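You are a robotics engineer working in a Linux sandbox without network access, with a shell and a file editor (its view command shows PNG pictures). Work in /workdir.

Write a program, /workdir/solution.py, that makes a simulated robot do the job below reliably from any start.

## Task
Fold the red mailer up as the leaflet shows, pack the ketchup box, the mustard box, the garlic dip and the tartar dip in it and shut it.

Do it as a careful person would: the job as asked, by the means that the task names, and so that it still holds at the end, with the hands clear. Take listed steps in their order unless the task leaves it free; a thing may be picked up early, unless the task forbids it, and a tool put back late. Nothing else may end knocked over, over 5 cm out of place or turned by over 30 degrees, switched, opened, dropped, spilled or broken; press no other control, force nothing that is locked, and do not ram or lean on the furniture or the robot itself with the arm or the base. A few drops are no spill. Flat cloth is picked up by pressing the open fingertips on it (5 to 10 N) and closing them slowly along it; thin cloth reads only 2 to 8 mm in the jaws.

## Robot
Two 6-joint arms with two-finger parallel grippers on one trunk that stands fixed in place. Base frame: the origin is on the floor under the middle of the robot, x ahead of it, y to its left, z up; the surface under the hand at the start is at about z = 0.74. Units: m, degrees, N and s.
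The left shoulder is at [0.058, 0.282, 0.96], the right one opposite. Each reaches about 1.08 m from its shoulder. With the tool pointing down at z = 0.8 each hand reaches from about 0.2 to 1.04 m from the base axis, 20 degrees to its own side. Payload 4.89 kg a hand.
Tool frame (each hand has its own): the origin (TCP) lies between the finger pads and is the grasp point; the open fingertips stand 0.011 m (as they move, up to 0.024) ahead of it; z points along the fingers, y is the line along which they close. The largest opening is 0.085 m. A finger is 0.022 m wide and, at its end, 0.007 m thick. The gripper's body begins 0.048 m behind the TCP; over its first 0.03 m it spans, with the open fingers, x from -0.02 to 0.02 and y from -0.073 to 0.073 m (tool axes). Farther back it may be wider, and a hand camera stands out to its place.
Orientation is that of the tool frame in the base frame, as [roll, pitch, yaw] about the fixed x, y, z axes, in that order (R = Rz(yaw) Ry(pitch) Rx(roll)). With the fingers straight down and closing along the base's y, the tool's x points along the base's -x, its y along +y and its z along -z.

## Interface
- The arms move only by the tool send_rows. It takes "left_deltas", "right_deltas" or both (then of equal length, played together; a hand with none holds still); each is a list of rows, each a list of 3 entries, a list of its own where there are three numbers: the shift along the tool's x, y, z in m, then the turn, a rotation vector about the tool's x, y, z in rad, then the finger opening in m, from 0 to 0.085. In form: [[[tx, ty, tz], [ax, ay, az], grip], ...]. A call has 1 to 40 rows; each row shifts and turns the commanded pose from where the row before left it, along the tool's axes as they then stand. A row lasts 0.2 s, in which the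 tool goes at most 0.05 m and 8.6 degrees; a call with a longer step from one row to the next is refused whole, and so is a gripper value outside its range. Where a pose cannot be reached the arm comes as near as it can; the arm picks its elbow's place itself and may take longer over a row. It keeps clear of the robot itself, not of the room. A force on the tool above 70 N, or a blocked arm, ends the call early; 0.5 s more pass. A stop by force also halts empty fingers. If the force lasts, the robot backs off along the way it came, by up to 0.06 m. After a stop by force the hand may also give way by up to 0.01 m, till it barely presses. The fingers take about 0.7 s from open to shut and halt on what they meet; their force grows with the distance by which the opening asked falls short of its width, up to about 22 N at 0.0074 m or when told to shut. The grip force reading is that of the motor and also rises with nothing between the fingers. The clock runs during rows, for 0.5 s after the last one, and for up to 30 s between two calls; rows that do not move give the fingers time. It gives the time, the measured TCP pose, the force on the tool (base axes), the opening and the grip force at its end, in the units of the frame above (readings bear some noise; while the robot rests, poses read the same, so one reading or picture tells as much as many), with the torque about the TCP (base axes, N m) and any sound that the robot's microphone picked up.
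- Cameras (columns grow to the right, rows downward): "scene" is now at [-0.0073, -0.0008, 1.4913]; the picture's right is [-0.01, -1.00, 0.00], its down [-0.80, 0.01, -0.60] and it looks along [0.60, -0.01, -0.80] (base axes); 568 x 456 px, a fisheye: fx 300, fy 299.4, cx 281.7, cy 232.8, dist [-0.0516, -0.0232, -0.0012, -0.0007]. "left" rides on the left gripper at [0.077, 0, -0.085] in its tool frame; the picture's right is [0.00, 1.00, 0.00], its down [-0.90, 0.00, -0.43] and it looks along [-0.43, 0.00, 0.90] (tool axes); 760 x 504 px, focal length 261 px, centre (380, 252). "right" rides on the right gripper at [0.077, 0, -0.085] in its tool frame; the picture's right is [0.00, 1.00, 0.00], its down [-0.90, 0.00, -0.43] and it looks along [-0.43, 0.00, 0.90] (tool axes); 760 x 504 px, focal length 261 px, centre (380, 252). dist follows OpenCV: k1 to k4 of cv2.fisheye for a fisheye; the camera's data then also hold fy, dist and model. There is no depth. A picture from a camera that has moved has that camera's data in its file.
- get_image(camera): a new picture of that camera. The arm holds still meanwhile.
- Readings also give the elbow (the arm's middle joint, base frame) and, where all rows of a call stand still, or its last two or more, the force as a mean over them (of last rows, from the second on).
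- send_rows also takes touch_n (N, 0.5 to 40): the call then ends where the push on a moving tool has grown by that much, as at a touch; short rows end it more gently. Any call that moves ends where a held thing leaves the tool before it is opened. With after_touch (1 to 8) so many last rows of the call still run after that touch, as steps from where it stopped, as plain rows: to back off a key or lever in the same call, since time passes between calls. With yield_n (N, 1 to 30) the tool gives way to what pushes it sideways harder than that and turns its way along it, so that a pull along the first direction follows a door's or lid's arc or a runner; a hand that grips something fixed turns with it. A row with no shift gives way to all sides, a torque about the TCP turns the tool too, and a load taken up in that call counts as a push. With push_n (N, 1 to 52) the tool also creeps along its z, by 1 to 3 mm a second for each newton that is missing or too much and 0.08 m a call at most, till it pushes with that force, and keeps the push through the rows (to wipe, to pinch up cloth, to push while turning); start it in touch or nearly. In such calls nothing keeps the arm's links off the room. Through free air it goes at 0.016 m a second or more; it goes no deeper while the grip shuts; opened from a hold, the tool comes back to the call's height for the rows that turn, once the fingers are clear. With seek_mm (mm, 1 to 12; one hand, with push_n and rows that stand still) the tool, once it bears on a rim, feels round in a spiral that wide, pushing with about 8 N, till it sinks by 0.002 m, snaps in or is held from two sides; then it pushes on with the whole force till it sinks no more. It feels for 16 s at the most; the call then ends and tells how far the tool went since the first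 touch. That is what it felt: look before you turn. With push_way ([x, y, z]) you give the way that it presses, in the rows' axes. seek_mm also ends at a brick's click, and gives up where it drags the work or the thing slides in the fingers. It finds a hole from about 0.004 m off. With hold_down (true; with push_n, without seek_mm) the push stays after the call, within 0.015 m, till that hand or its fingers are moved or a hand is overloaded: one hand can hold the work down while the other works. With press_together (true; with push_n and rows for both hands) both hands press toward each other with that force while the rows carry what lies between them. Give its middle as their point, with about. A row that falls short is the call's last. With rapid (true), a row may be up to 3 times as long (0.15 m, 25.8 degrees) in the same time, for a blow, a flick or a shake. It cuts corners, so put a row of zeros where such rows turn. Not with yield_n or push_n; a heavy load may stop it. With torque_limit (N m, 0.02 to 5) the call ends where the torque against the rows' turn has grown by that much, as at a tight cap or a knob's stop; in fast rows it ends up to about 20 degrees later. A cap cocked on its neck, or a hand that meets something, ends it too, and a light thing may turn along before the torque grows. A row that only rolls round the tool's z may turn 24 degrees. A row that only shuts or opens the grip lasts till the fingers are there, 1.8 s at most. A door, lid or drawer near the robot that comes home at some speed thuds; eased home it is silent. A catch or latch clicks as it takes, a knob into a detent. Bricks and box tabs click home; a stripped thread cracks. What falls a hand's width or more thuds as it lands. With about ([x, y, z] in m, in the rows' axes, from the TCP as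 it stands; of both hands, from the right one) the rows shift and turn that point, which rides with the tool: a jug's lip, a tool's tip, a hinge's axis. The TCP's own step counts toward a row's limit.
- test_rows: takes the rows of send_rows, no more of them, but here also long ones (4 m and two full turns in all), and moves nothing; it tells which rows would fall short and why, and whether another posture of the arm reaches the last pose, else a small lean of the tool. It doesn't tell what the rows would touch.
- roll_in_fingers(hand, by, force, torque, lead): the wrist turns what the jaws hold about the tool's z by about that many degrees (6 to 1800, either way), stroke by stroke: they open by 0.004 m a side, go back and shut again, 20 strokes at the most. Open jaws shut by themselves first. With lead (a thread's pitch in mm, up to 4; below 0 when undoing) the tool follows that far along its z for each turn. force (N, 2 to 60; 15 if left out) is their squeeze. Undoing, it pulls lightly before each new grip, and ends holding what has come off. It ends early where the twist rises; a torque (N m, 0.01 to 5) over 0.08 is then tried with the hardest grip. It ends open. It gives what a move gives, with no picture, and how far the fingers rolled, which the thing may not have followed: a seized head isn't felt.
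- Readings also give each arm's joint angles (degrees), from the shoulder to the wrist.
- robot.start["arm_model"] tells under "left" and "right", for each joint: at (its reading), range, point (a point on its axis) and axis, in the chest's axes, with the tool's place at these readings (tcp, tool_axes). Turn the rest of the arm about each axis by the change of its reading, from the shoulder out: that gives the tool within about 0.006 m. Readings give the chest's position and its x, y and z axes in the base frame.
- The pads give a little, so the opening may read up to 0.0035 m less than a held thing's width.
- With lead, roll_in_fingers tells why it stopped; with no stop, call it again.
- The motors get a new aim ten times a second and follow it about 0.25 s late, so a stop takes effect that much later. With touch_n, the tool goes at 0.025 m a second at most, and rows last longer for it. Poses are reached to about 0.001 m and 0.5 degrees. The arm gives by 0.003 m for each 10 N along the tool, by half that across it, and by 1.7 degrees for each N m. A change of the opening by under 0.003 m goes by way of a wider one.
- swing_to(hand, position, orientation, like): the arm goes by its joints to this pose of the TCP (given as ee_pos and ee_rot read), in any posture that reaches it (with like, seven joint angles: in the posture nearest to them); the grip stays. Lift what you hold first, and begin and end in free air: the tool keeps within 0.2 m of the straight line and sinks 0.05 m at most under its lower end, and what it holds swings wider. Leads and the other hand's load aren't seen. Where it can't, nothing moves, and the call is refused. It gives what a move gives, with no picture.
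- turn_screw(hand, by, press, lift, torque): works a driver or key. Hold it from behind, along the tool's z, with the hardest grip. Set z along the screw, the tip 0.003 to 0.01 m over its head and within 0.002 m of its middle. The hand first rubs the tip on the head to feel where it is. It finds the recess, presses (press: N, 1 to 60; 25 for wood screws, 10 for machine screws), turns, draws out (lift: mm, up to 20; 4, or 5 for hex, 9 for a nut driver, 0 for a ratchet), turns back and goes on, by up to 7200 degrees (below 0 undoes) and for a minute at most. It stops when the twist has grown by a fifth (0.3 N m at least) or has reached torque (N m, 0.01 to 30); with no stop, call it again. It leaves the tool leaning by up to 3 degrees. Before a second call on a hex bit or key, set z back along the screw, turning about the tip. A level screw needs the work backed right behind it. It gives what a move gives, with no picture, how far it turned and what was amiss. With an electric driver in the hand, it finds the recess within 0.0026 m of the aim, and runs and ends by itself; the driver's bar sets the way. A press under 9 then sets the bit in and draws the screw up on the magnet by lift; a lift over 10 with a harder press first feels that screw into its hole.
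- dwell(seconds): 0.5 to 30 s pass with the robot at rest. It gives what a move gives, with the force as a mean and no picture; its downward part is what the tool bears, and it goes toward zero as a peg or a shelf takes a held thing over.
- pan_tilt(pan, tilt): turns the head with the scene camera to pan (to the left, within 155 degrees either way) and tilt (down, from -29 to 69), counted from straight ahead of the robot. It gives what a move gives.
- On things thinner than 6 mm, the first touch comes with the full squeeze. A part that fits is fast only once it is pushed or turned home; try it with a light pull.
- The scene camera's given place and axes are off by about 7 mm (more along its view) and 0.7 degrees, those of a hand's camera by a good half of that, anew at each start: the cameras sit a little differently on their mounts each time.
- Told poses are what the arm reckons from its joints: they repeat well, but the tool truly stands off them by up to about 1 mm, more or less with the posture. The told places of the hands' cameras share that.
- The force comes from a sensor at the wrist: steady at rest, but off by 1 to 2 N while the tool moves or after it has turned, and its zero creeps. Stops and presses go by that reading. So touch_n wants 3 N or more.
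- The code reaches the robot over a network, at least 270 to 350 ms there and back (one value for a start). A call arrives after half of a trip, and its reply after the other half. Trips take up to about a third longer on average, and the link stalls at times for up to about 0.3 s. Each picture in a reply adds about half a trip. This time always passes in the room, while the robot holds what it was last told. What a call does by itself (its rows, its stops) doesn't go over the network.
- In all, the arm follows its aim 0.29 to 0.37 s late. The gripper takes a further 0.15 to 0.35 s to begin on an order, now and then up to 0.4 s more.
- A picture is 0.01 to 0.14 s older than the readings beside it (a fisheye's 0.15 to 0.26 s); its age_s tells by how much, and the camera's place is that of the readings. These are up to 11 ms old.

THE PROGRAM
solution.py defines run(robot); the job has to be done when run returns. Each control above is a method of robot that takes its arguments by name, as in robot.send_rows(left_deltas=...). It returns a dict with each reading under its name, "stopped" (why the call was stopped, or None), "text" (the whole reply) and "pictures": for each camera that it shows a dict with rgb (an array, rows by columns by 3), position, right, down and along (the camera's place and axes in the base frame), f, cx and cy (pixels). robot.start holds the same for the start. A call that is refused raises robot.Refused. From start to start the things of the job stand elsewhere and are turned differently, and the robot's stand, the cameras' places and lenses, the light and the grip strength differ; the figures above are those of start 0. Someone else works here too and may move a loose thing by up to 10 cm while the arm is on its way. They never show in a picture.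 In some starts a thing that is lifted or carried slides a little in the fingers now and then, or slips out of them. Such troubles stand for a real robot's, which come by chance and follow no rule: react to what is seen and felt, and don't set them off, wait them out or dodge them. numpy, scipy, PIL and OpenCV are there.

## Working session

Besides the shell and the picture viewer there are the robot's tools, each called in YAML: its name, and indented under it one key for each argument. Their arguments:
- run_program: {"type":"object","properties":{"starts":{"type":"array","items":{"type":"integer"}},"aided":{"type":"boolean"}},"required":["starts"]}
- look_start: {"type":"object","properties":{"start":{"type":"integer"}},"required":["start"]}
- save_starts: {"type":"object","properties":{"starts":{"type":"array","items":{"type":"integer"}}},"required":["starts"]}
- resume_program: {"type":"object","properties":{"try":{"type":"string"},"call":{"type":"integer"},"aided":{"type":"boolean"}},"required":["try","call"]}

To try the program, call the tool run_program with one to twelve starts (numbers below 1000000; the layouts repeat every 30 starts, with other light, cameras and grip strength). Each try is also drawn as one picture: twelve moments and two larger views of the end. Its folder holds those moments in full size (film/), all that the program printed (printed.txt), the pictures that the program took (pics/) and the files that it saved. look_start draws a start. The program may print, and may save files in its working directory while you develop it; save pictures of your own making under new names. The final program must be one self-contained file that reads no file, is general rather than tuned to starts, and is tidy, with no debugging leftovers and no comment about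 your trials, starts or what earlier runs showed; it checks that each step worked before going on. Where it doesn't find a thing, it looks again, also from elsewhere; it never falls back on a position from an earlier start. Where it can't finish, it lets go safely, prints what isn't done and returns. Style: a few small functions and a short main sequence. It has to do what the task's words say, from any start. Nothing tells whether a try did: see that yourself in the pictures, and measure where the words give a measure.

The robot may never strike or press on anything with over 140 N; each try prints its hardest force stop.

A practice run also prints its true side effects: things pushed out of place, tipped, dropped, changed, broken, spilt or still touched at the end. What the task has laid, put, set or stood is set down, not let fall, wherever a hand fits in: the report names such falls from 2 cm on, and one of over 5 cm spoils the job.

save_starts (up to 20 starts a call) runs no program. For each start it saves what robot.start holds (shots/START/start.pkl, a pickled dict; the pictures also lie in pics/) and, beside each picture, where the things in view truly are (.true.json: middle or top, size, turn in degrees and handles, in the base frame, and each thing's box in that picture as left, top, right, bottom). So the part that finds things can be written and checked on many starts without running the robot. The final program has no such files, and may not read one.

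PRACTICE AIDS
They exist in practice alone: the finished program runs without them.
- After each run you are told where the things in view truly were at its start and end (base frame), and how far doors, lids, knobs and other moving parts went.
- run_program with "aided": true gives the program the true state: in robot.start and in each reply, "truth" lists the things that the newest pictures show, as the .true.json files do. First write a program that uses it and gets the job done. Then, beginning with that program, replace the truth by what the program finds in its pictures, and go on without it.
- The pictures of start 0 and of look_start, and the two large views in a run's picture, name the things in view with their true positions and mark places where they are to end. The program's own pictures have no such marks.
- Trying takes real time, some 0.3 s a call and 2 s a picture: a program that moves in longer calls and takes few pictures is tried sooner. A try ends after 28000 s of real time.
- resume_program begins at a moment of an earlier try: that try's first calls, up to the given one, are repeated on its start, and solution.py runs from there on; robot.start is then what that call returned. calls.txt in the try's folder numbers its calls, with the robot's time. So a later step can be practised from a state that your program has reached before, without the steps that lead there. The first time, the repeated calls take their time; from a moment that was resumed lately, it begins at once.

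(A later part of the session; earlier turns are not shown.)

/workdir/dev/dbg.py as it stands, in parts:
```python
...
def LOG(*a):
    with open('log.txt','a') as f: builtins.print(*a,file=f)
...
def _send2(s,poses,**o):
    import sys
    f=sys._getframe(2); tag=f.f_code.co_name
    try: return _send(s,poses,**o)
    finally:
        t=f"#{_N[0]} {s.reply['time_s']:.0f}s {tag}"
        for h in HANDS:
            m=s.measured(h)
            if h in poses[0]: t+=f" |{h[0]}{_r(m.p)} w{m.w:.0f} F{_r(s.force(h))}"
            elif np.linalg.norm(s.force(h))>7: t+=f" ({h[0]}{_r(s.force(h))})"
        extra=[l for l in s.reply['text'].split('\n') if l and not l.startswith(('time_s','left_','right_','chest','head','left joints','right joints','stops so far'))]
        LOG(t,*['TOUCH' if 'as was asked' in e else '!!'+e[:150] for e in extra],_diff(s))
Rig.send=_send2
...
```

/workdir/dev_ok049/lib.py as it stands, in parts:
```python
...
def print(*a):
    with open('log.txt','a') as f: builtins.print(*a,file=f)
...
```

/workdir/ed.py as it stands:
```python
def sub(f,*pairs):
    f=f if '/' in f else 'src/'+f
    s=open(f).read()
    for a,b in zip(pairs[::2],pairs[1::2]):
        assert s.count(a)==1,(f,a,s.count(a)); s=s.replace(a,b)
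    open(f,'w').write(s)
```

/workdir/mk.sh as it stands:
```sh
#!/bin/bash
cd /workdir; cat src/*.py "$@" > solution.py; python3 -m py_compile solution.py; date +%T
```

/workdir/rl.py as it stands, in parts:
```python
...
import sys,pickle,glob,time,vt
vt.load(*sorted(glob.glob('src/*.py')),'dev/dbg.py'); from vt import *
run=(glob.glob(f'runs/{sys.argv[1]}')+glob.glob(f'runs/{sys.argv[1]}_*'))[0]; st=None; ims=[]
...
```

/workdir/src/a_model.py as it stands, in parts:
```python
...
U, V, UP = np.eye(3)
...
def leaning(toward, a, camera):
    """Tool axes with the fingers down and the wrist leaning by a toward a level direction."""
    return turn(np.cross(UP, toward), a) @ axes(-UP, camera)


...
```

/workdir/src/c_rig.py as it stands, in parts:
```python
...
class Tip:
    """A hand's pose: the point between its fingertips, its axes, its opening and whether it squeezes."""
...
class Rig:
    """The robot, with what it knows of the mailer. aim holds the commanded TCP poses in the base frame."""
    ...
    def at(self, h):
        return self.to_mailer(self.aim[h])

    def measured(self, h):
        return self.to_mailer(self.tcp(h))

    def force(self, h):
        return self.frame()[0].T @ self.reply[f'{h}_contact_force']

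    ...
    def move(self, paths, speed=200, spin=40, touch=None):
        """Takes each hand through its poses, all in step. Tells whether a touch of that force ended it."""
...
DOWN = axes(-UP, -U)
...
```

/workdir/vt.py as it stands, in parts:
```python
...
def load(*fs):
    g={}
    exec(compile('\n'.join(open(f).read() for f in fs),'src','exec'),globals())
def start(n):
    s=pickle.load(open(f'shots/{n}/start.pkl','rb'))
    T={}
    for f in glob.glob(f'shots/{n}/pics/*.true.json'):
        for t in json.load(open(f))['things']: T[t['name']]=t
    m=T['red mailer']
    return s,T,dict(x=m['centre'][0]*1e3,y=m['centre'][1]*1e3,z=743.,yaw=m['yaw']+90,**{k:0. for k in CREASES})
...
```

run_program:
  starts: [13,28,26,23,16,8,10,2]
  aided: true

```text
start 13: the program ran to its end; ended at 57 s after 28 calls; force stops 0; side effects: none; picture: runs/056_start13/film.png
truly, at the start (base frame, m): red mailer middle [0.501, 0.198, 0.741], turned 53.0 degrees; ketchup box middle [0.344, -0.303, 0.758], turned 170.0 degrees; red mailer inside top [0.498, 0.2, 0.743], turned 53.0 degrees; mustard box middle [0.369, -0.221, 0.758], turned 170.0 degrees; garlic dip middle [0.477, -0.329, 0.758], turned 80.0 degrees; tartar dip middle [0.492, -0.246, 0.758], turned 80.0 degrees; mailer leaflet middle [0.727, -0.213, 0.873], turned -104.0 degrees; red mailer right front ear middle [0.662, 0.244, 0.741], turned to -0.0 degrees (shut 90.0, open 0.0); red mailer right outer wall middle [0.588, 0.311, 0.741], turned to 0.0 degrees (shut 90.0, open 0.0); red mailer right wall top middle [0.611, 0.341, 0.741], turned to 0.0 degrees (shut 90.0, open 0.0); red mailer front wall middle [0.581, 0.136, 0.741], turned to 0.0 degrees (shut 90.0, open 0.0);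 red mailer right inner wall middle [0.633, 0.371, 0.741], turned to 0.0 degrees (shut 90.0, open 0.0); sampler tray middle [0.415, -0.275, 0.748], turned 80.0 degrees; red mailer right back ear middle [0.504, 0.365, 0.741], turned to 0.0 degrees (shut 90.0, open 0.0); red mailer back wall middle [0.421, 0.259, 0.741], turned to -0.0 degrees (shut 90.0, open 0.0); teal t-shirt middle [0.411, -0.569, 0.784], its own corners (two of the hem, then the upper outer ends) [[0.423, -0.638, 0.741], [0.419, -0.428, 0.749], [0.472, -0.515, 0.741], [0.462, -0.554, 0.741]], the middle of its top edge [0.484, -0.499, 0.741], 14% lying open
truly, at the end (base frame, m): red mailer middle [0.497, 0.189, 0.741], turned 43.0 degrees; ketchup box middle [0.344, -0.303, 0.758], turned 170.0 degrees; red mailer inside top [0.495, 0.192, 0.743], turned 43.0 degrees; mustard box middle [0.369, -0.221, 0.758], turned 170.0 degrees; garlic dip middle [0.477, -0.329, 0.758], turned 80.0 degrees; tartar dip middle [0.492, -0.246, 0.758], turned 80.0 degrees; red mailer right back ear middle [0.529, 0.354, 0.742], turned to 0.0 degrees (shut 90.0, open 0.0); red mailer left front ear middle [0.465, 0.024, 0.742], turned to 0.0 degrees (shut 90.0, open 0.0); red mailer right wall top middle [0.631, 0.311, 0.742], turned to 0.4 degrees (shut 90.0, open 0.0); red mailer left wall top middle [0.364, 0.067, 0.742], turned to 0.0 degrees (shut 90.0, open 0.0); red mailer right outer wall middle [0.603, 0.286, 0.742], turned to 0.0 degrees (shut 90.0, open 0.0); red mailer right inner wall middle [0.658, 0.336, 0.742], turned to 0.0 degrees (shut 90.0, open 0.0); red mailer left outer wall middle [0.392, 0.092, 0.741], turned to -0.0 degrees (shut 90.0, open 0.0); red mailer left inner wall middle [0.337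, 0.041, 0.742], turned to 0.0 degrees (shut 90.0, open 0.0); red mailer right lid wing middle [0.452, 0.421, 0.742], turned to 0.0 degrees (shut 90.0, open 0.0); red mailer right front ear middle [0.664, 0.207, 0.742], turned to 0.0 degrees (shut 90.0, open 0.0)
truly, parts that move: red mailer right front ear turns from 90 (shut) to 0 (open) degrees: -0 at the start, -0 to -0 on the way, 0 at the end; red mailer right outer wall turns from 90 (shut) to 0 (open) degrees: 0 at the start, -0.1 to 0 on the way, 0 at the end; red mailer right wall top turns from 90 (shut) to 0 (open) degrees: 0 at the start, 0 to 0.4 on the way, 0.4 at the end; red mailer front wall turns from 90 (shut) to 0 (open) degrees: 0 at the start, 0 to 0 on the way, 0 at the end; red mailer right inner wall turns from 90 (shut) to 0 (open) degrees: 0 at the start, 0 to 0 on the way, 0 at the end; red mailer right back ear turns from 90 (shut) to 0 (open) degrees: 0 at the start, 0 to 0 on the way, 0 at the end; red mailer back wall turns from 90 (shut) to 0 (open) degrees: -0 at the start, -0 to -0 on the way, -0 at the end; red mailer right lid wing turns from 90 (shut) to 0 (open) degrees: 0 at the start, 0 to 0 on the way, 0 at the end

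start 28: the program ran to its end; ended at 43 s after 20 calls; force stops 0; side effects: none; picture: runs/056_start28/film.png
truly, at the start (base frame, m): red mailer middle [0.57, 0.299, 0.741], turned 27.0 degrees; ketchup box middle [0.58, -0.271, 0.758], turned -106.0 degrees; red mailer inside top [0.568, 0.303, 0.743], turned 27.0 degrees; mustard box middle [0.501, -0.239, 0.758], turned -106.0 degrees; garlic dip middle [0.619, -0.142, 0.758], turned 164.0 degrees; tartar dip middle [0.538, -0.119, 0.758], turned 164.0 degrees; red mailer front wall middle [0.616, 0.21, 0.741], turned to 0.0 degrees (shut 90.0, open 0.0); red mailer right front ear middle [0.735, 0.273, 0.741], turned to -0.0 degrees (shut 90.0, open 0.0); red mailer left front ear middle [0.496, 0.149, 0.741], turned to -0.0 degrees (shut 90.0, open 0.0); red mailer right outer wall middle [0.696, 0.365, 0.741], turned to 0.0 degrees (shut 90.0, open 0.0); sampler tray middle [0.559, -0.198, 0.748], turned 164.0 degrees; red mailer left outer wall middle [0.443, 0.234, 0.741], turned to 0.0 degrees (shut 90.0, open 0.0); red mailer back wall middle [0.523, 0.389, 0.741], turned to -0.0 degrees (shut 90.0, open 0.0); red mailer right wall top middle [0.73, 0.383, 0.741], turned to 0.0 degrees (shut 90.0, open 0.0); red mailer left wall top middle [0.409, 0.216, 0.741], turned to 0.0 degrees (shut 90.0, open 0.0); red mailer right back ear middle [0.643, 0.45, 0.741], turned to 0.0 degrees (shut 90.0, open 0.0)
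truly, at the end (base frame, m): red mailer middle [0.57, 0.299, 0.741], turned 27.0 degrees; ketchup box middle [0.58, -0.271, 0.758], turned -106.0 degrees; red mailer inside top [0.568, 0.303, 0.743], turned 27.0 degrees; mustard box middle [0.501, -0.239, 0.758], turned -106.0 degrees; garlic dip middle [0.619, -0.142, 0.758], turned 164.0 degrees; tartar dip middle [0.538, -0.119, 0.758], turned 164.0 degrees; red mailer right back ear middle [0.643, 0.45, 0.741], turned to 0.0 degrees (shut 90.0, open 0.0); red mailer left front ear middle [0.496, 0.149, 0.741], turned to -0.0 degrees (shut 90.0, open 0.0); red mailer right wall top middle [0.73, 0.383, 0.741], turned to 0.0 degrees (shut 90.0, open 0.0); red mailer right outer wall middle [0.696, 0.365, 0.741], turned to 0.0 degrees (shut 90.0, open 0.0); red mailer right inner wall middle [0.763, 0.4, 0.741], turned to 0.0 degrees (shut 90.0, open 0.0); red mailer right lid wing middle [0.586, 0.535, 0.741], turned to 0.0 degrees (shut 90.0, open 0.0); red mailer left inner wall middle [0.376, 0.199, 0.741], turned to 0.0 degrees (shut 90.0, open 0.0); red mailer left wall top middle [0.409, 0.216, 0.741], turned to 0.0 degrees (shut 90.0, open 0.0); red mailer left outer wall middle [0.443, 0.234, 0.741], turned to 0.0 degrees (shut 90.0, open 0.0); red mailer back wall middle [0.523, 0.389, 0.741], turned to -0.0 degrees (shut 90.0, open 0.0)
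truly, parts that move: red mailer front wall turns from 90 (shut) to 0 (open) degrees: 0 at the start, 0 to 0 on the way, 0 at the end; red mailer right front ear turns from 90 (shut) to 0 (open) degrees: -0 at the start, -0 to -0 on the way, -0 at the end; red mailer left front ear turns from 90 (shut) to 0 (open) degrees: -0 at the start, -0 to -0 on the way, -0 at the end; red mailer right outer wall turns from 90 (shut) to 0 (open) degrees: 0 at the start, 0 to 0 on the way, 0 at the end; red mailer left outer wall turns from 90 (shut) to 0 (open) degrees: 0 at the start, 0 to 0 on the way, 0 at the end; red mailer back wall turns from 90 (shut) to 0 (open) degrees: -0 at the start, -0 to -0 on the way, -0 at the end; red mailer right wall top turns from 90 (shut) to 0 (open) degrees: 0 at the start, 0 to 0 on the way, 0 at the end; red mailer left wall top turns from 90 (shut) to 0 (open) degrees: 0 at the start, 0 to 0 on the way, 0 at the end

start 26: the program ran to its end; ended at 197 s after 109 calls; force stops 0; side effects: none; picture: runs/056_start26/film.png
truly, at the start (base frame, m): red mailer middle [0.36, 0.229, 0.741], turned -95.0 degrees; ketchup box middle [0.397, -0.217, 0.758], turned -169.0 degrees; red mailer inside top [0.364, 0.229, 0.743], turned -95.0 degrees; mustard box middle [0.39, -0.131, 0.758], turned -169.0 degrees; garlic dip middle [0.53, -0.192, 0.758], turned 101.0 degrees; tartar dip middle [0.513, -0.11, 0.758], turned 101.0 degrees; mailer leaflet middle [0.744, -0.151, 0.873], turned -84.0 degrees; sampler tray middle [0.453, -0.165, 0.748], turned 101.0 degrees; red mailer left lid wing middle [0.571, 0.334, 0.741], turned to 0.0 degrees (shut 90.0, open 0.0); red mailer lid middle [0.56, 0.212, 0.741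], turned to 0.0 degrees (shut 90.0, open 0.0); red mailer left back ear middle [0.471, 0.355, 0.741], turned to 0.0 degrees (shut 90.0, open 0.0); red mailer back wall middle [0.461, 0.22, 0.741], turned to -0.0 degrees (shut 90.0, open 0.0); red mailer tuck flap middle [0.655, 0.204, 0.741], turned to -0.0 degrees (shut 90.0, open 0.0); teal t-shirt middle [0.411, -0.519, 0.784], its own corners (two of the hem, then the upper outer ends) [[0.423, -0.588, 0.741], [0.419, -0.378, 0.749], [0.473, -0.465, 0.741], [0.462, -0.504, 0.741]], the middle of its top edge [0.484, -0.449, 0.741], 14% lying open; red mailer left outer wall middle [0.372, 0.372, 0.741], turned to 0.0 degrees (shut 90.0, open 0.0); red mailer left wall top middle [0.375, 0.409, 0.741], turned to 0.0 degrees (shut 90.0, open 0.0)
truly, at the end (base frame, m): red mailer middle [0.431, 0.249, 0.741], turned -88.0 degrees; ketchup box middle [0.411, 0.171, 0.753], turned 168.0 degrees; red mailer inside top [0.435, 0.249, 0.743], turned -88.0 degrees; mustard box middle [0.43, 0.226, 0.753], turned -179.0 degrees; garlic dip middle [0.458, 0.285, 0.753], turned 105.0 degrees; tartar dip middle [0.397, 0.283, 0.753], turned 102.0 degrees; red mailer left wall top middle [0.424, 0.43, 0.742], turned to 0.0 degrees (shut 90.0, open 0.0); red mailer left outer wall middle [0.426, 0.392, 0.742], turned to 0.0 degrees (shut 90.0, open 0.0); red mailer left inner wall middle [0.423, 0.467, 0.742], turned to 0.0 degrees (shut 90.0, open 0.0); red mailer left back ear middle [0.526, 0.388, 0.742], turned to 0.3 degrees (shut 90.0, open 0.0); red mailer right wall top middle [0.437, 0.069, 0.742], turned to 0.0 degrees (shut 90.0, open 0.0); red mailer right outer wall middle [0.436, 0.106, 0.741], turned to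 0.0 degrees (shut 90.0, open 0.0); red mailer right inner wall middle [0.438, 0.031, 0.742], turned to 0.0 degrees (shut 90.0, open 0.0); red mailer right back ear middle [0.535, 0.118, 0.742], turned to 0.0 degrees (shut 90.0, open 0.0); red mailer left front ear middle [0.326, 0.381, 0.742], turned to 0.0 degrees (shut 90.0, open 0.0); red mailer right front ear middle [0.336, 0.111, 0.742], turned to 0.0 degrees (shut 90.0, open 0.0)
truly, parts that move: red mailer left lid wing turns from 90 (shut) to 0 (open) degrees: 0 at the start, 0 to 0 on the way, 0 at the end; red mailer lid turns from 90 (shut) to 0 (open) degrees: 0 at the start, 0 to 0 on the way, -0 at the end; red mailer left back ear turns from 90 (shut) to 0 (open) degrees: 0 at the start, 0 to 0.3 on the way, 0.3 at the end; red mailer back wall turns from 90 (shut) to 0 (open) degrees: -0 at the start, -0 to -0 on the way, 0 at the end; red mailer tuck flap turns from 90 (shut) to 0 (open) degrees: -0 at the start, -0 to -0 on the way, -0 at the end; red mailer left outer wall turns from 90 (shut) to 0 (open) degrees: 0 at the start, 0 to 0 on the way, 0 at the end; red mailer left wall top turns from 90 (shut) to 0 (open) degrees: 0 at the start, 0 to 0 on the way, 0 at the end; red mailer left inner wall turns from 90 (shut) to 0 (open) degrees: 0 at the start, 0 to 0 on the way, 0 at the end

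start 23: the program ran to its end; ended at 226 s after 127 calls; force stops 1, the hardest at 70 N; side effects: none; picture: runs/056_start23/film.png
truly, at the start (base frame, m): red mailer middle [0.424, 0.255, 0.741], turned -76.0 degrees; ketchup box middle [0.332, -0.166, 0.758], turned 145.0 degrees; red mailer inside top [0.428, 0.256, 0.743], turned -76.0 degrees; mustard box middle [0.389, -0.102, 0.758], turned 145.0 degrees; garlic dip middle [0.441, -0.246, 0.758], turned 55.0 degrees; tartar dip middle [0.489, -0.177, 0.758], turned 55.0 degrees; mailer leaflet middle [0.742, -0.175, 0.873], turned -87.0 degrees; red mailer lid middle [0.619, 0.303, 0.741], turned to 0.0 degrees (shut 90.0, open 0.0); red mailer back wall middle [0.522, 0.279, 0.741], turned to -0.0 degrees (shut 90.0, open 0.0); red mailer right lid wing middle [0.649, 0.184, 0.741], turned to 0.0 degrees (shut 90.0, open 0.0); red mailer right back ear middle [0.553, 0.148, 0.741], turned to 0.0 degrees (shut 90.0, open 0.0); red mailer tuck flap middle [0.712, 0.326, 0.741], turned to -0.0 degrees (shut 90.0, open 0.0); red mailer left lid wing middle [0.59, 0.423, 0.741], turned to 0.0 degrees (shut 90.0, open 0.0); red mailer left back ear middle [0.488, 0.41, 0.741], turned to 0.0 degrees (shut 90.0, open 0.0); red mailer right outer wall middle [0.458, 0.116, 0.741], turned to 0.0 degrees (shut 90.0, open 0.0); red mailer right wall top middle [0.467, 0.08, 0.741], turned to 0.0 degrees (shut 90.0, open 0.0)
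truly, at the end (base frame, m): red mailer middle [0.438, 0.241, 0.741], turned -88.0 degrees; ketchup box middle [0.441, 0.164, 0.753], turned -178.0 degrees; red mailer inside top [0.442, 0.241, 0.743], turned -88.0 degrees; mustard box middle [0.439, 0.218, 0.753], turned -178.0 degrees; garlic dip middle [0.464, 0.277, 0.753], turned 59.0 degrees; tartar dip middle [0.405, 0.274, 0.753], turned 58.0 degrees; red mailer left wall top middle [0.432, 0.421, 0.742], turned to -0.0 degrees (shut 90.0, open 0.0); red mailer left outer wall middle [0.433, 0.384, 0.742], turned to 0.0 degrees (shut 90.0, open 0.0); red mailer left inner wall middle [0.431, 0.459, 0.742], turned to -0.0 degrees (shut 90.0, open 0.0); red mailer left back ear middle [0.533, 0.379, 0.742], turned to 0.1 degrees (shut 90.0, open 0.0); red mailer right wall top middle [0.443, 0.06, 0.742], turned to -0.0 degrees (shut 90.0, open 0.0); red mailer right outer wall middle [0.442, 0.098, 0.742], turned to 0.0 degrees (shut 90.0, open 0.0); red mailer right inner wall middle [0.445, 0.023, 0.742], turned to -0.0 degrees (shut 90.0, open 0.0); red mailer right back ear middle [0.542, 0.109, 0.742], turned to 0.0 degrees (shut 90.0, open 0.0); red mailer left front ear middle [0.334, 0.372, 0.742], turned to 0.0 degrees (shut 90.0, open 0.0); red mailer right front ear middle [0.342, 0.103, 0.742], turned to 0.0 degrees (shut 90.0, open 0.0)
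truly, parts that move: red mailer lid turns from 90 (shut) to 0 (open) degrees: 0 at the start, 0 to 0 on the way, 0 at the end; red mailer back wall turns from 90 (shut) to 0 (open) degrees: -0 at the start, -0 to -0 on the way, -0 at the end; red mailer right lid wing turns from 90 (shut) to 0 (open) degrees: 0 at the start, 0 to 0 on the way, 0 at the end; red mailer right back ear turns from 90 (shut) to 0 (open) degrees: 0 at the start, 0 to 0 on the way, 0 at the end; red mailer tuck flap turns from 90 (shut) to 0 (open) degrees: -0 at the start, -0 to -0 on the way, -0 at the end; red mailer left lid wing turns from 90 (shut) to 0 (open) degrees: 0 at the start, 0 to 0 on the way, 0 at the end; red mailer left back ear turns from 90 (shut) to 0 (open) degrees: 0 at the start, 0 to 0.2 on the way, 0.1 at the end; red mailer right outer wall turns from 90 (shut) to 0 (open) degrees: 0 at the start, 0 to 0 on the way, 0 at the end

start 16: the program ran to its end; ended at 60 s after 28 calls; force stops 2, the hardest at 70 N; side effects: none; picture: runs/056_start16/film.png
truly, at the start (base frame, m): red mailer middle [0.495, 0.179, 0.741], turned -63.0 degrees; ketchup box middle [0.544, -0.246, 0.758], turned 0.0 degrees; red mailer inside top [0.498, 0.181, 0.743], turned -63.0 degrees; mustard box middle [0.533, -0.331, 0.758], turned 0.0 degrees; garlic dip middle [0.409, -0.243, 0.758], turned -90.0 degrees; tartar dip middle [0.408, -0.327, 0.758], turned -90.0 degrees; red mailer back wall middle [0.585, 0.225, 0.741], turned to -0.0 degrees (shut 90.0, open 0.0); red mailer lid middle [0.674, 0.27, 0.741], turned to 0.0 degrees (shut 90.0, open 0.0); red mailer right lid wing middle [0.73, 0.16, 0.741], turned to 0.0 degrees (shut 90.0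, open 0.0); red mailer right back ear middle [0.644, 0.104, 0.741], turned to 0.0 degrees (shut 90.0, open 0.0); red mailer tuck flap middle [0.759, 0.313, 0.741], turned to -0.0 degrees (shut 90.0, open 0.0); red mailer left lid wing middle [0.619, 0.38, 0.741], turned to 0.0 degrees (shut 90.0, open 0.0); red mailer right outer wall middle [0.559, 0.052, 0.741], turned to 0.0 degrees (shut 90.0, open 0.0); red mailer left back ear middle [0.523, 0.345, 0.741], turned to 0.0 degrees (shut 90.0, open 0.0); red mailer right wall top middle [0.576, 0.018, 0.741], turned to 0.0 degrees (shut 90.0, open 0.0); mailer leaflet middle [0.822, -0.204, 0.873], turned -77.0 degrees
truly, at the end (base frame, m): red mailer middle [0.505, 0.206, 0.741], turned -71.0 degrees; ketchup box middle [0.544, -0.246, 0.758], turned 0.0 degrees; red mailer inside top [0.508, 0.207, 0.743], turned -71.0 degrees; mustard box middle [0.533, -0.331, 0.758], turned 0.0 degrees; garlic dip middle [0.409, -0.243, 0.758], turned -90.0 degrees; tartar dip middle [0.408, -0.327, 0.758], turned -90.0 degrees; red mailer left back ear middle [0.556, 0.366, 0.742], turned to 0.0 degrees (shut 90.0, open 0.0); red mailer right front ear middle [0.454, 0.046, 0.742], turned to 0.1 degrees (shut 90.0, open 0.0); red mailer right wall top middle [0.563, 0.035, 0.742], turned to 0.0 degrees (shut 90.0, open 0.0); red mailer right outer wall middle [0.551, 0.071, 0.741], turned to -0.0 degrees (shut 90.0, open 0.0); red mailer right inner wall middle [0.575, -0.001, 0.742], turned to 0.0 degrees (shut 90.0, open 0.0); red mailer left wall top middle [0.446, 0.377, 0.742], turned to 0.0 degrees (shut 90.0, open 0.0); red mailer left outer wall middle [0.459, 0.341, 0.741], turned to -0.0 degrees (shut 90.0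, open 0.0); red mailer left inner wall middle [0.434, 0.412, 0.742], turned to 0.0 degrees (shut 90.0, open 0.0); red mailer left lid wing middle [0.656, 0.387, 0.742], turned to 0.0 degrees (shut 90.0, open 0.0); red mailer back wall middle [0.6, 0.238, 0.741], turned to -0.0 degrees (shut 90.0, open 0.0)
truly, parts that move: red mailer back wall turns from 90 (shut) to 0 (open) degrees: -0 at the start, -0 to -0 on the way, -0 at the end; red mailer lid turns from 90 (shut) to 0 (open) degrees: 0 at the start, 0 to 0 on the way, 0 at the end; red mailer right lid wing turns from 90 (shut) to 0 (open) degrees: 0 at the start, 0 to 0 on the way, 0 at the end; red mailer right back ear turns from 90 (shut) to 0 (open) degrees: 0 at the start, 0 to 0 on the way, 0 at the end; red mailer tuck flap turns from 90 (shut) to 0 (open) degrees: -0 at the start, -0 to -0 on the way, -0 at the end; red mailer left lid wing turns from 90 (shut) to 0 (open) degrees: 0 at the start, 0 to 0 on the way, 0 at the end; red mailer right outer wall turns from 90 (shut) to 0 (open) degrees: 0 at the start, 0 to 0 on the way, -0 at the end; red mailer left back ear turns from 90 (shut) to 0 (open) degrees: 0 at the start, 0 to 0.1 on the way, 0 at the end

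start 8: the program ran to its end; ended at 59 s after 28 calls; force stops 2, the hardest at 70 N; side effects: none; picture: runs/056_start8/film.png
truly, at the start (base frame, m): red mailer middle [0.441, 0.232, 0.741], turned -37.0 degrees; ketchup box middle [0.443, -0.248, 0.758], turned -174.0 degrees; red mailer inside top [0.444, 0.235, 0.743], turned -37.0 degrees; mustard box middle [0.444, -0.163, 0.758], turned -174.0 degrees; garlic dip middle [0.577, -0.236, 0.758], turned 96.0 degrees; tartar dip middle [0.568, -0.152, 0.758], turned 96.0 degrees; mailer leaflet middle [0.758, -0.199, 0.873], turned -91.0 degrees; red mailer right back ear middle [0.609, 0.229, 0.741], turned to 0.0 degrees (shut 90.0, open 0.0); sampler tray middle [0.503, -0.202, 0.748], turned 96.0 degrees; red mailer right lid wing middle [0.661, 0.318, 0.741], turned to 0.0 degrees (shut 90.0, open 0.0); red mailer right wall top middle [0.585, 0.122, 0.741], turned to 0.0 degrees (shut 90.0, open 0.0); red mailer right outer wall middle [0.555, 0.145, 0.741], turned to 0.0 degrees (shut 90.0, open 0.0); red mailer right inner wall middle [0.615, 0.1, 0.741], turned to 0.0 degrees (shut 90.0, open 0.0); red mailer back wall middle [0.502, 0.312, 0.741], turned to -0.0 degrees (shut 90.0, open 0.0); red mailer lid middle [0.562, 0.391, 0.741], turned to 0.0 degrees (shut 90.0, open 0.0); red mailer right front ear middle [0.488, 0.071, 0.741], turned to -0.0 degrees (shut 90.0, open 0.0)
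truly, at the end (base frame, m): red mailer middle [0.434, 0.229, 0.742], turned -46.0 degrees; ketchup box middle [0.443, -0.248, 0.758], turned -174.0 degrees; red mailer inside top [0.437, 0.232, 0.743], turned -46.0 degrees; mustard box middle [0.444, -0.163, 0.758], turned -174.0 degrees; garlic dip middle [0.577, -0.236, 0.758], turned 96.0 degrees; tartar dip middle [0.568, -0.152, 0.758], turned 96.0 degrees; red mailer right front ear middle [0.455, 0.063, 0.742], turned to -0.0 degrees (shut 90.0, open 0.0); red mailer left back ear middle [0.412, 0.396, 0.742], turned to 0.0 degrees (shut 90.0, open 0.0); red mailer right wall top middle [0.559, 0.099, 0.742], turned to 1.1 degrees (shut 90.0, open 0.0); red mailer left wall top middle [0.308, 0.359, 0.742], turned to -0.1 degrees (shut 90.0, open 0.0); red mailer right inner wall middle [0.585, 0.072, 0.743], turned to 1.2 degrees (shut 90.0, open 0.0); red mailer left outer wall middle [0.335, 0.332, 0.742], turned to 0.2 degrees (shut 90.0, open 0.0); red mailer right outer wall middle [0.533, 0.126, 0.742], turned to 0.2 degrees (shut 90.0, open 0.0); red mailer left inner wall middle [0.282, 0.386, 0.742], turned to -0.3 degrees (shut 90.0, open 0.0); red mailer left lid wing middle [0.494, 0.457, 0.742], turned to 0.1 degrees (shut 90.0, open 0.0); red mailer back wall middle [0.507, 0.299, 0.742], turned to -0.0 degrees (shut 90.0, open 0.0)
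truly, parts that move: red mailer right back ear turns from 90 (shut) to 0 (open) degrees: 0 at the start, 0 to 0.6 on the way, 0.6 at the end; red mailer right lid wing turns from 90 (shut) to 0 (open) degrees: 0 at the start, 0 to 0.1 on the way, 0.1 at the end; red mailer right wall top turns from 90 (shut) to 0 (open) degrees: 0 at the start, 0 to 1.1 on the way, 1.1 at the end; red mailer right outer wall turns from 90 (shut) to 0 (open) degrees: 0 at the start, 0 to 0.2 on the way, 0.2 at the end; red mailer right inner wall turns from 90 (shut) to 0 (open) degrees: 0 at the start, 0 to 1.2 on the way, 1.2 at the end; red mailer back wall turns from 90 (shut) to 0 (open) degrees: -0 at the start, -0.1 to -0 on the way, -0 at the end; red mailer lid turns from 90 (shut) to 0 (open) degrees: 0 at the start, 0 to 0.1 on the way, 0.1 at the end; red mailer right front ear turns from 90 (shut) to 0 (open) degrees: -0 at the start, -0 to 0.3 on the way, -0 at the end

start 10: the program ran to its end; ended at 233 s after 128 calls; force stops 1, the hardest at 70 N; side effects: none; picture: runs/056_start10/film.png
truly, at the start (base frame, m): red mailer middle [0.472, 0.34, 0.741], turned -54.0 degrees; ketchup box middle [0.598, -0.182, 0.758], turned -106.0 degrees; red mailer inside top [0.475, 0.342, 0.743], turned -54.0 degrees; mustard box middle [0.519, -0.149, 0.758], turned -106.0 degrees; garlic dip middle [0.637, -0.053, 0.758], turned 164.0 degrees; tartar dip middle [0.556, -0.03, 0.758], turned 164.0 degrees; mailer leaflet middle [0.818, -0.023, 0.873], turned -89.0 degrees; sampler tray middle [0.577, -0.109, 0.748], turned 164.0 degrees; red mailer right back ear middle [0.632, 0.289, 0.741], turned to 0.0 degrees (shut 90.0, open 0.0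); red mailer right outer wall middle [0.556, 0.224, 0.741], turned to 0.0 degrees (shut 90.0, open 0.0); red mailer back wall middle [0.554, 0.399, 0.741], turned to -0.0 degrees (shut 90.0, open 0.0); red mailer right wall top middle [0.579, 0.194, 0.741], turned to 0.0 degrees (shut 90.0, open 0.0); red mailer right inner wall middle [0.6, 0.164, 0.741], turned to 0.0 degrees (shut 90.0, open 0.0); red mailer right front ear middle [0.471, 0.172, 0.741], turned to -0.0 degrees (shut 90.0, open 0.0); red mailer right lid wing middle [0.707, 0.359, 0.741], turned to 0.0 degrees (shut 90.0, open 0.0); red mailer front wall middle [0.391, 0.281, 0.741], turned to 0.0 degrees (shut 90.0, open 0.0)
truly, at the end (base frame, m): red mailer middle [0.453, 0.32, 0.741], turned -88.0 degrees; ketchup box middle [0.458, 0.244, 0.753], turned -176.0 degrees; red mailer inside top [0.457, 0.32, 0.743], turned -88.0 degrees; mustard box middle [0.455, 0.297, 0.753], turned -178.0 degrees; garlic dip middle [0.48, 0.354, 0.753], turned 171.0 degrees; tartar dip middle [0.419, 0.353, 0.753], turned 164.0 degrees; red mailer left wall top middle [0.446, 0.501, 0.742], turned to -0.0 degrees (shut 90.0, open 0.0); red mailer left outer wall middle [0.447, 0.463, 0.742], turned to 0.0 degrees (shut 90.0, open 0.0); red mailer left inner wall middle [0.445, 0.538, 0.742], turned to -0.0 degrees (shut 90.0, open 0.0); red mailer left back ear middle [0.547, 0.459, 0.742], turned to 0.0 degrees (shut 90.0, open 0.0); red mailer right wall top middle [0.46, 0.139, 0.742], turned to 0.0 degrees (shut 90.0, open 0.0); red mailer right outer wall middle [0.458, 0.177, 0.742], turned to 0.0 degrees (shut 90.0, open 0.0); red mailer right inner wall middle [0.461, 0.102, 0.742], turned to -0.0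 degrees (shut 90.0, open 0.0); red mailer right back ear middle [0.558, 0.189, 0.742], turned to 0.0 degrees (shut 90.0, open 0.0); red mailer left front ear middle [0.348, 0.451, 0.742], turned to 0.0 degrees (shut 90.0, open 0.0); red mailer right front ear middle [0.358, 0.181, 0.742], turned to 0.0 degrees (shut 90.0, open 0.0)
truly, parts that move: red mailer right back ear turns from 90 (shut) to 0 (open) degrees: 0 at the start, 0 to 0 on the way, 0 at the end; red mailer right outer wall turns from 90 (shut) to 0 (open) degrees: 0 at the start, 0 to 0 on the way, 0 at the end; red mailer back wall turns from 90 (shut) to 0 (open) degrees: -0 at the start, -0 to -0 on the way, 0 at the end; red mailer right wall top turns from 90 (shut) to 0 (open) degrees: 0 at the start, 0 to 0 on the way, 0 at the end; red mailer right inner wall turns from 90 (shut) to 0 (open) degrees: 0 at the start, 0 to 0 on the way, -0 at the end; red mailer right front ear turns from 90 (shut) to 0 (open) degrees: -0 at the start, -0 to 0.1 on the way, 0 at the end; red mailer right lid wing turns from 90 (shut) to 0 (open) degrees: 0 at the start, 0 to 0 on the way, 0 at the end; red mailer front wall turns from 90 (shut) to 0 (open) degrees: 0 at the start, 0 to 0 on the way, 0 at the end

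start 2: the program ran to its end; ended at 52 s after 28 calls; force stops 2, the hardest at 70 N; side effects: none; picture: runs/056_start2/film.png
truly, at the start (base frame, m): red mailer middle [0.381, 0.187, 0.741], turned -90.0 degrees; ketchup box middle [0.465, -0.179, 0.758], turned 32.0 degrees; red mailer inside top [0.385, 0.186, 0.743], turned -90.0 degrees; mustard box middle [0.502, -0.257, 0.758], turned 32.0 degrees; garlic dip middle [0.35, -0.249, 0.758], turned -58.0 degrees; tartar dip middle [0.394, -0.32, 0.758], turned -58.0 degrees; mailer leaflet middle [0.718, -0.28, 0.873], turned -87.0 degrees; red mailer lid middle [0.582, 0.186, 0.741], turned to 0.0 degrees (shut 90.0, open 0.0); red mailer tuck flap middle [0.678, 0.186, 0.741], turned to -0.0 degrees (shut 90.0, open 0.0); red mailer right lid wing middle [0.583, 0.063, 0.741], turned to 0.0 degrees (shut 90.0, open 0.0); red mailer back wall middle [0.482, 0.186, 0.741], turned to -0.0 degrees (shut 90.0, open 0.0); red mailer left lid wing middle [0.583, 0.309, 0.741], turned to 0.0 degrees (shut 90.0, open 0.0); red mailer right back ear middle [0.481, 0.051, 0.741], turned to 0.0 degrees (shut 90.0, open 0.0); red mailer left back ear middle [0.481, 0.321, 0.741], turned to 0.0 degrees (shut 90.0, open 0.0); sampler tray middle [0.431, -0.248, 0.748], turned -58.0 degrees; teal t-shirt middle [0.411, -0.619, 0.784], its own corners (two of the hem, then the upper outer ends) [[0.423, -0.688, 0.741], [0.419, -0.478, 0.749], [0.472, -0.565, 0.741], [0.462, -0.604, 0.741]], the middle of its top edge [0.484, -0.549, 0.741], 14% lying open
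truly, at the end (base frame, m): red mailer middle [0.393, 0.206, 0.742], turned -90.0 degrees; ketchup box middle [0.465, -0.179, 0.758], turned 32.0 degrees; red mailer inside top [0.397, 0.206, 0.743], turned -90.0 degrees; mustard box middle [0.502, -0.257, 0.758], turned 32.0 degrees; garlic dip middle [0.35, -0.249, 0.758], turned -58.0 degrees; tartar dip middle [0.394, -0.32, 0.758], turned -58.0 degrees; red mailer left back ear middle [0.493, 0.34, 0.742], turned to 0.0 degrees (shut 90.0, open 0.0); red mailer right front ear middle [0.293, 0.071, 0.742], turned to 0.0 degrees (shut 90.0, open 0.0); red mailer left wall top middle [0.394, 0.387, 0.742], turned to 0.0 degrees (shut 90.0, open 0.0); red mailer right wall top middle [0.393, 0.025, 0.742], turned to 0.0 degrees (shut 90.0, open 0.0); red mailer left outer wall middle [0.394, 0.349, 0.742], turned to 0.0 degrees (shut 90.0, open 0.0); red mailer left inner wall middle [0.394, 0.424, 0.742], turned to -0.0 degrees (shut 90.0, open 0.0); red mailer right outer wall middle [0.393, 0.063, 0.742], turned to -0.0 degrees (shut 90.0, open 0.0); red mailer right inner wall middle [0.393, -0.012, 0.742], turned to 0.0 degrees (shut 90.0, open 0.0); red mailer left lid wing middle [0.595, 0.328, 0.742], turned to 0.0 degrees (shut 90.0, open 0.0); red mailer left front ear middle [0.294, 0.341, 0.742], turned to 0.0 degrees (shut 90.0, open 0.0)
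truly, parts that move: red mailer lid turns from 90 (shut) to 0 (open) degrees: 0 at the start, 0 to 0 on the way, 0 at the end; red mailer tuck flap turns from 90 (shut) to 0 (open) degrees: -0 at the start, -0 to -0 on the way, -0 at the end; red mailer right lid wing turns from 90 (shut) to 0 (open) degrees: 0 at the start, 0 to 0 on the way, 0 at the end; red mailer back wall turns from 90 (shut) to 0 (open) degrees: -0 at the start, -0 to -0 on the way, -0 at the end; red mailer left lid wing turns from 90 (shut) to 0 (open) degrees: 0 at the start, 0 to 0 on the way, 0 at the end; red mailer right back ear turns from 90 (shut) to 0 (open) degrees: 0 at the start, 0 to 0 on the way, 0 at the end; red mailer left back ear turns from 90 (shut) to 0 (open) degrees: 0 at the start, 0 to 0 on the way, 0 at the end; red mailer left outer wall turns from 90 (shut) to 0 (open) degrees: 0 at the start, 0 to 0 on the way, 0 at the end
```

```bash
cd /workdir; for d in runs/056_*; do echo == $d; grep -e '!!' -e '^\*\*' -e 'packed F' -e '@@ cal' $d/log.txt | cut -c1-240; grep slippage $d/log.txt | sed 's/.*->//' | tr -d '\n'; echo; done
```

```text
== runs/056_start10
#10 19s slide_blank |l[107,150,1] w0 F[-2,-7,-1] |r[-148,-150,1] w0 F[-2,0,4] !!stopped in row 10 (left hand): the force on the tool passed its limit at 70 N (the readings are from after the stop); the commanded pose is now the me M=[460,33
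@@ cal err[1.5,0.3,0.1]  [1.5,6.0,-14.5,0.2,-0.2,-0.8,1.7,-0.8,-5.4,0.0,-0.2,0.4,-1.2,0.1,-9.4,-0.4,0.0,-0.4]
** #62 pack FAILED it has been moved
 [-0.6,-0.0,3.2] [-3.4,0.0,-6.2] [2.3,-0.0,-0.0] [1.6,-0.0,-2.3]
== runs/056_start13
#10 19s slide_blank |l[36,-182,2] w0 F[3,-2,8] |r[-45,202,1] w0 F[-6,0,7] !!right hand out of reach, approached as far as the arm can: row 6 (row 6: joint 6 at its end (1 is at the shoulder); short by 0.005 m and 2.0 degrees) M=[497,190,742
#24 49s slide_blank |l[71,-182,0] w0 F[7,-1,10] |r[-77,181,1] w0 F[-7,1,8] !!right hand out of reach, approached as far as the arm can: row 2 (row 2: joint 6 at its end (1 is at the shoulder); short by 0.007 m and 2.0 degrees) 
** END lay_out: out of reach

== runs/056_start16
#10 20s slide_blank |l[94,182,1] w12 F[0,2,7] |r[-78,-172,1] w0 F[2,2,-1] !!stopped in row 5 (left hand): the force on the tool passed its limit at 70 N (the readings are from after the stop); the commanded pose is now the mea M=[496,186,74
#24 50s slide_blank |l[125,185,1] w3 F[3,1,7] |r[-76,-154,1] w0 F[2,3,-1] !!stopped in row 8 (left hand): the force on the tool passed its limit at 70 N (the readings are from after the stop); the commanded pose is now the mea M=[504,206,74
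** END lay_out: stopped in row 8 (left hand): the force on the tool passed its limit at 70 N (the readings are from after the stop); the commanded pose is now the measured one

== runs/056_start2
#10 18s slide_blank |l[83,186,1] w0 F[2,2,0] |r[-70,-175,1] w0 F[4,3,-1] !!stopped in row 5 (left hand): the force on the tool passed its limit at 70 N (the readings are from after the stop); the commanded pose is now the mea M=[384,193,742
#24 44s slide_blank |l[90,192,1] w0 F[0,2,2] |r[-63,-171,1] w0 F[4,3,-2] !!stopped in row 7 (left hand): the force on the tool passed its limit at 70 N (the readings are from after the stop); the commanded pose is now the mea M=[393,206,742
** END lay_out: stopped in row 7 (left hand): the force on the tool passed its limit at 70 N (the readings are from after the stop); the commanded pose is now the measured one

== runs/056_start23
#10 19s slide_blank |l[98,166,1] w0 F[-7,3,-2] |r[-89,-180,1] w0 F[-4,0,1] !!stopped in row 9 (left hand): the force on the tool passed its limit at 70 N (the readings are from after the stop); the commanded pose is now the mea M=[428,250,7
@@ cal err[0.9,1.8,-0.1]  [1.0,-3.1,5.9,0.1,-0.4,-0.1,2.3,1.8,-7.3,0.4,-0.3,-0.4,-0.6,-1.8,-2.6,0.2,0.0,-0.4]
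 [-0.6,0.0,3.2] [-0.3,0.0,1.9] [2.6,0.0,0.1] [-0.6,0.0,-0.7]
== runs/056_start26
@@ cal err[-0.5,1.4,-0.0]  [-2.9,1.2,1.0,-0.1,0.4,0.6,0.2,2.0,-1.5,0.2,-0.2,0.4,-1.7,1.0,0.4,-0.0,-0.1,0.1]
 [16.0,0.0,9.1] [0.2,0.0,0.3] [0.6,0.0,2.7] [1.0,0.0,0.4]
== runs/056_start28
#6 13s slide_blank |l[85,-166,136] w8 F[-1,0,-1] |r[-119,201,141] w9 F[4,-1,2] !!right hand out of reach, approached as far as the arm can: row 18 (row 18: joint 6 at its end (1 is at the shoulder); short by 0.009 m and 4.0 degrees 
#16 36s slide_blank |l[86,-165,136] w8 F[-1,0,0] |r[-120,202,140] w8 F[3,-1,3] !!right hand out of reach, approached as far as the arm can: row 18 (row 18: joint 6 at its end (1 is at the shoulder); short by 0.008 m and 4.0 degrees 
** END lay_out: out of reach

== runs/056_start8
#10 21s slide_blank |l[102,170,1] w8 F[3,3,1] |r[-107,-164,1] w0 F[1,-1,-1] !!stopped in row 8 (left hand): the force on the tool passed its limit at 70 N (the readings are from after the stop); the commanded pose is now the mea M=[439,231,
#24 51s slide_blank |l[84,178,1] w0 F[2,2,-1] |r[-85,-178,2] w0 F[1,-1,-2] !!stopped in row 5 (left hand): the force on the tool passed its limit at 70 N (the readings are from after the stop); the commanded pose is now the mea M=[434,229,7
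** END lay_out: stopped in row 5 (left hand): the force on the tool passed its limit at 70 N (the readings are from after the stop); the commanded pose is now the measured one
```

```bash
cd /workdir && python3 - <<'E'
from ed import sub
sub('dev/dbg.py',"'!!'+e[:150]","'!!'+e.split('; the comm')[0].split('(the read')[0].replace('approached as far as the arm can','')[:150]")
E
python3 -c "
import pickle,numpy as np
s=pickle.load(open('shots/2/start.pkl','rb'))
for h in ('left','right'): print(np.round(s['arm_model'][h]['range']).tolist())"
cat > dev/e6.py <<'E'


def run(robot):
    rig=Rig(robot)
    def trial(name,h,p,R,w,speed=60):
        t=Tip(np.array(p,float),R,w); n=0; out=[]
        rig.move({h:[rig.at(h)+UP*15,t+UP*15]})
        for k,d in enumerate(((0,0,0),(50,0,0),(50,50,0),(0,50,0),(0,0,0))):
            try: rig.move({h:t+d},speed=speed if k else 25); out.append('z%.1f F%.0f'%(rig.measured(h).p[2],rig.force(h)[2]))
            except Failed as e: out.append('STOP')
        LOG('**',name,out)
    P=(560,400)
    trial('flat','left',(*P,-0.5),DOWN,0)
    trial('flat deep','left',(*P,-2.5),DOWN,0)
    trial('flat w4','left',(*P,-0.5),DOWN,4)
    trial('flat slow','left',(*P,-0.5),DOWN,0,20)
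    trial('lean1','left',(*P,-0.5),leaning(U,1,-U),0)
    trial('lean10','left',(*P,1.5),leaning(U,10,-U),0)
    trial('lean10v','left',(*P,0),leaning(V,10,-U),0)
    trial('high','left',(*P,1.3),DOWN,0)
    trial('far','left',(400,500,-0.5),DOWN,0)
    rig.move({'left':[rig.at('left')+UP*100,Tip(np.array([400,650,200]),DOWN)]})
    trial('right','right',(500,-80,-0.5),DOWN,0)
    rig.move({'right':[rig.at('right')+UP*100,Tip(np.array([*P,100]),DOWN)]})
    trial('right at left','right',(*P,-0.5),DOWN,0)
E
./mk.sh dev/dbg.py dev/e6.py;  awk '/^#4[0-9] /' runs/056_start26/log.txt | cut -c1-200; grep -B3 -A2 'FAILED it' runs/056_start10/log.txt | cut -c1-200;  grep -A4 'FAILED it' runs/056_start10/log.txt >/dev/null; grep found runs/056_start10/log.txt
```

```text
[[-170.0, 170.0], [-95.0, 112.0], [0.0, 0.0], [2.0, 164.0], [-66.0, 273.0], [-170.0, 170.0], [-175.0, 175.0]]
[[-170.0, 170.0], [-95.0, 112.0], [0.0, 0.0], [2.0, 164.0], [-66.0, 273.0], [-170.0, 170.0], [-175.0, 175.0]]
01:13:51
#40 77s look |l[41,170,200] w85 F[0,0,0] |r[39,-170,201] w57 F[0,0,-1] 
#43 81s find_sauce |r[-2,-399,282] w85 F[-1,0,-1] 
#45 84s find_sauce |r[-2,-540,282] w85 F[-1,0,-1] 
#47 88s find_sauce |r[-1,-49,281] w85 F[0,-1,-1] 
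#49 91s find_sauce |r[-2,-190,281] w85 F[0,0,-1] 
#59 113s find_sauce |r[1,-540,282] w85 F[0,0,0] 
   found [520,-150,770,74] ag0.94 err[0.8,-0.5,1.0,0.1]
#61 117s pick |r[50,-472,51] w43 F[1,0,-4] mus=[569,-170,758,-105,0]
** #62 pack FAILED it has been moved
#63 119s recover |l[41,170,200] w85 F[0,0,0] 
#64 121s recover |r[49,-472,53] w55 F[1,1,-4] 
   found [597,-182,773,74] ag0.94 err[-1.2,-0.1,4.8,0.3]
   found [520,-150,770,74] ag0.94 err[0.8,-0.5,1.0,0.1]
   found [570,-171,769,75] ag0.93 err[1.2,-0.8,-0.2,-0.2]
   found [639,-53,771,179] ag0.78 err[1.7,0.4,2.1,15.3]
   found [556,-30,774,88] ag0.92 err[0.1,-0.5,5.5,-75.8]
```

run_program:
  starts: [2]
  aided: true

```text
start 2: the program crashed; ended at 123 s after 62 calls; force stops 6, the hardest at 70 N; side effects: none; picture: runs/057_start2/film.png
truly, at the start (base frame, m): red mailer middle [0.381, 0.187, 0.741], turned -90.0 degrees; ketchup box middle [0.465, -0.179, 0.758], turned 32.0 degrees; red mailer inside top [0.385, 0.186, 0.743], turned -90.0 degrees; mustard box middle [0.502, -0.257, 0.758], turned 32.0 degrees; garlic dip middle [0.35, -0.249, 0.758], turned -58.0 degrees; tartar dip middle [0.394, -0.32, 0.758], turned -58.0 degrees; mailer leaflet middle [0.718, -0.28, 0.873], turned -87.0 degrees; red mailer lid middle [0.582, 0.186, 0.741], turned to 0.0 degrees (shut 90.0, open 0.0); red mailer tuck flap middle [0.678, 0.186, 0.741], turned to -0.0 degrees (shut 90.0, open 0.0); red mailer right lid wing middle [0.583, 0.063, 0.741], turned to 0.0 degrees (shut 90.0, open 0.0); red mailer back wall middle [0.482, 0.186, 0.741], turned to -0.0 degrees (shut 90.0, open 0.0); red mailer left lid wing middle [0.583, 0.309, 0.741], turned to 0.0 degrees (shut 90.0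, open 0.0); red mailer right back ear middle [0.481, 0.051, 0.741], turned to 0.0 degrees (shut 90.0, open 0.0); red mailer left back ear middle [0.481, 0.321, 0.741], turned to 0.0 degrees (shut 90.0, open 0.0); sampler tray middle [0.431, -0.248, 0.748], turned -58.0 degrees; teal t-shirt middle [0.411, -0.619, 0.784], its own corners (two of the hem, then the upper outer ends) [[0.423, -0.688, 0.741], [0.419, -0.478, 0.749], [0.472, -0.565, 0.741], [0.462, -0.604, 0.741]], the middle of its top edge [0.484, -0.549, 0.741], 14% lying open
truly, at the end (base frame, m): red mailer middle [0.381, 0.187, 0.741], turned -90.0 degrees; ketchup box middle [0.465, -0.179, 0.758], turned 32.0 degrees; red mailer inside top [0.385, 0.186, 0.743], turned -90.0 degrees; mustard box middle [0.502, -0.257, 0.758], turned 32.0 degrees; garlic dip middle [0.35, -0.249, 0.758], turned -58.0 degrees; tartar dip middle [0.394, -0.32, 0.758], turned -58.0 degrees; red mailer left lid wing middle [0.583, 0.309, 0.741], turned to 0.0 degrees (shut 90.0, open 0.0); red mailer left back ear middle [0.481, 0.321, 0.741], turned to 0.0 degrees (shut 90.0, open 0.0); red mailer lid middle [0.582, 0.186, 0.741], turned to 0.0 degrees (shut 90.0, open 0.0); red mailer left wall top middle [0.382, 0.367, 0.741], turned to 0.0 degrees (shut 90.0, open 0.0); red mailer left outer wall middle [0.382, 0.33, 0.741], turned to 0.0 degrees (shut 90.0, open 0.0); red mailer back wall middle [0.482, 0.186, 0.741], turned to -0.0 degrees (shut 90.0, open 0.0); red mailer left inner wall middle [0.382, 0.405, 0.741], turned to 0.0 degrees (shut 90.0, open 0.0); red mailer tuck flap middle [0.678, 0.186, 0.741], turned to -0.0 degrees (shut 90.0, open 0.0); red mailer left front ear middle [0.282, 0.322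, 0.741], turned to -0.0 degrees (shut 90.0, open 0.0); red mailer right lid wing middle [0.583, 0.063, 0.741], turned to 0.0 degrees (shut 90.0, open 0.0)
truly, parts that move: red mailer lid turns from 90 (shut) to 0 (open) degrees: 0 at the start, 0 to 0 on the way, 0 at the end; red mailer tuck flap turns from 90 (shut) to 0 (open) degrees: -0 at the start, -0 to -0 on the way, -0 at the end; red mailer right lid wing turns from 90 (shut) to 0 (open) degrees: 0 at the start, 0 to 0 on the way, 0 at the end; red mailer back wall turns from 90 (shut) to 0 (open) degrees: -0 at the start, -0 to -0 on the way, -0 at the end; red mailer left lid wing turns from 90 (shut) to 0 (open) degrees: 0 at the start, 0 to 0 on the way, 0 at the end; red mailer right back ear turns from 90 (shut) to 0 (open) degrees: 0 at the start, 0 to 0 on the way, 0 at the end; red mailer left back ear turns from 90 (shut) to 0 (open) degrees: 0 at the start, 0 to 0 on the way, 0 at the end; red mailer left inner wall turns from 90 (shut) to 0 (open) degrees: 0 at the start, 0 to 0 on the way, 0 at the end
Traceback (most recent call last):
  File "solution.py", line 1075, in run
    rig.move({'right':[rig.at('right')+UP*100,Tip(np.array([*P,100]),DOWN)]})
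    ~~~~~~~~^^^^^^^^^^^^^^^^^^^^^^^^^^^^^^^^^^^^^^^^^^^^^^^^^^^^^^^^^^^^^^^^^
  File "solution.py", line 335, in move
    return self.send(poses, **({'touch_n': touch} if touch else {}))
           ~~~~~~~~~^^^^^^^^^^^^^^^^^^^^^^^^^^^^^^^^^^^^^^^^^^^^^^^^
  File "solution.py", line 1008, in _send2
    try: return _send(s,poses,**o)
                ~~~~~^^^^^^^^^^^^^
  File "solution.py", line 350, in send
    raise Failed(stop)
<run_path>.Failed: out of reach
```

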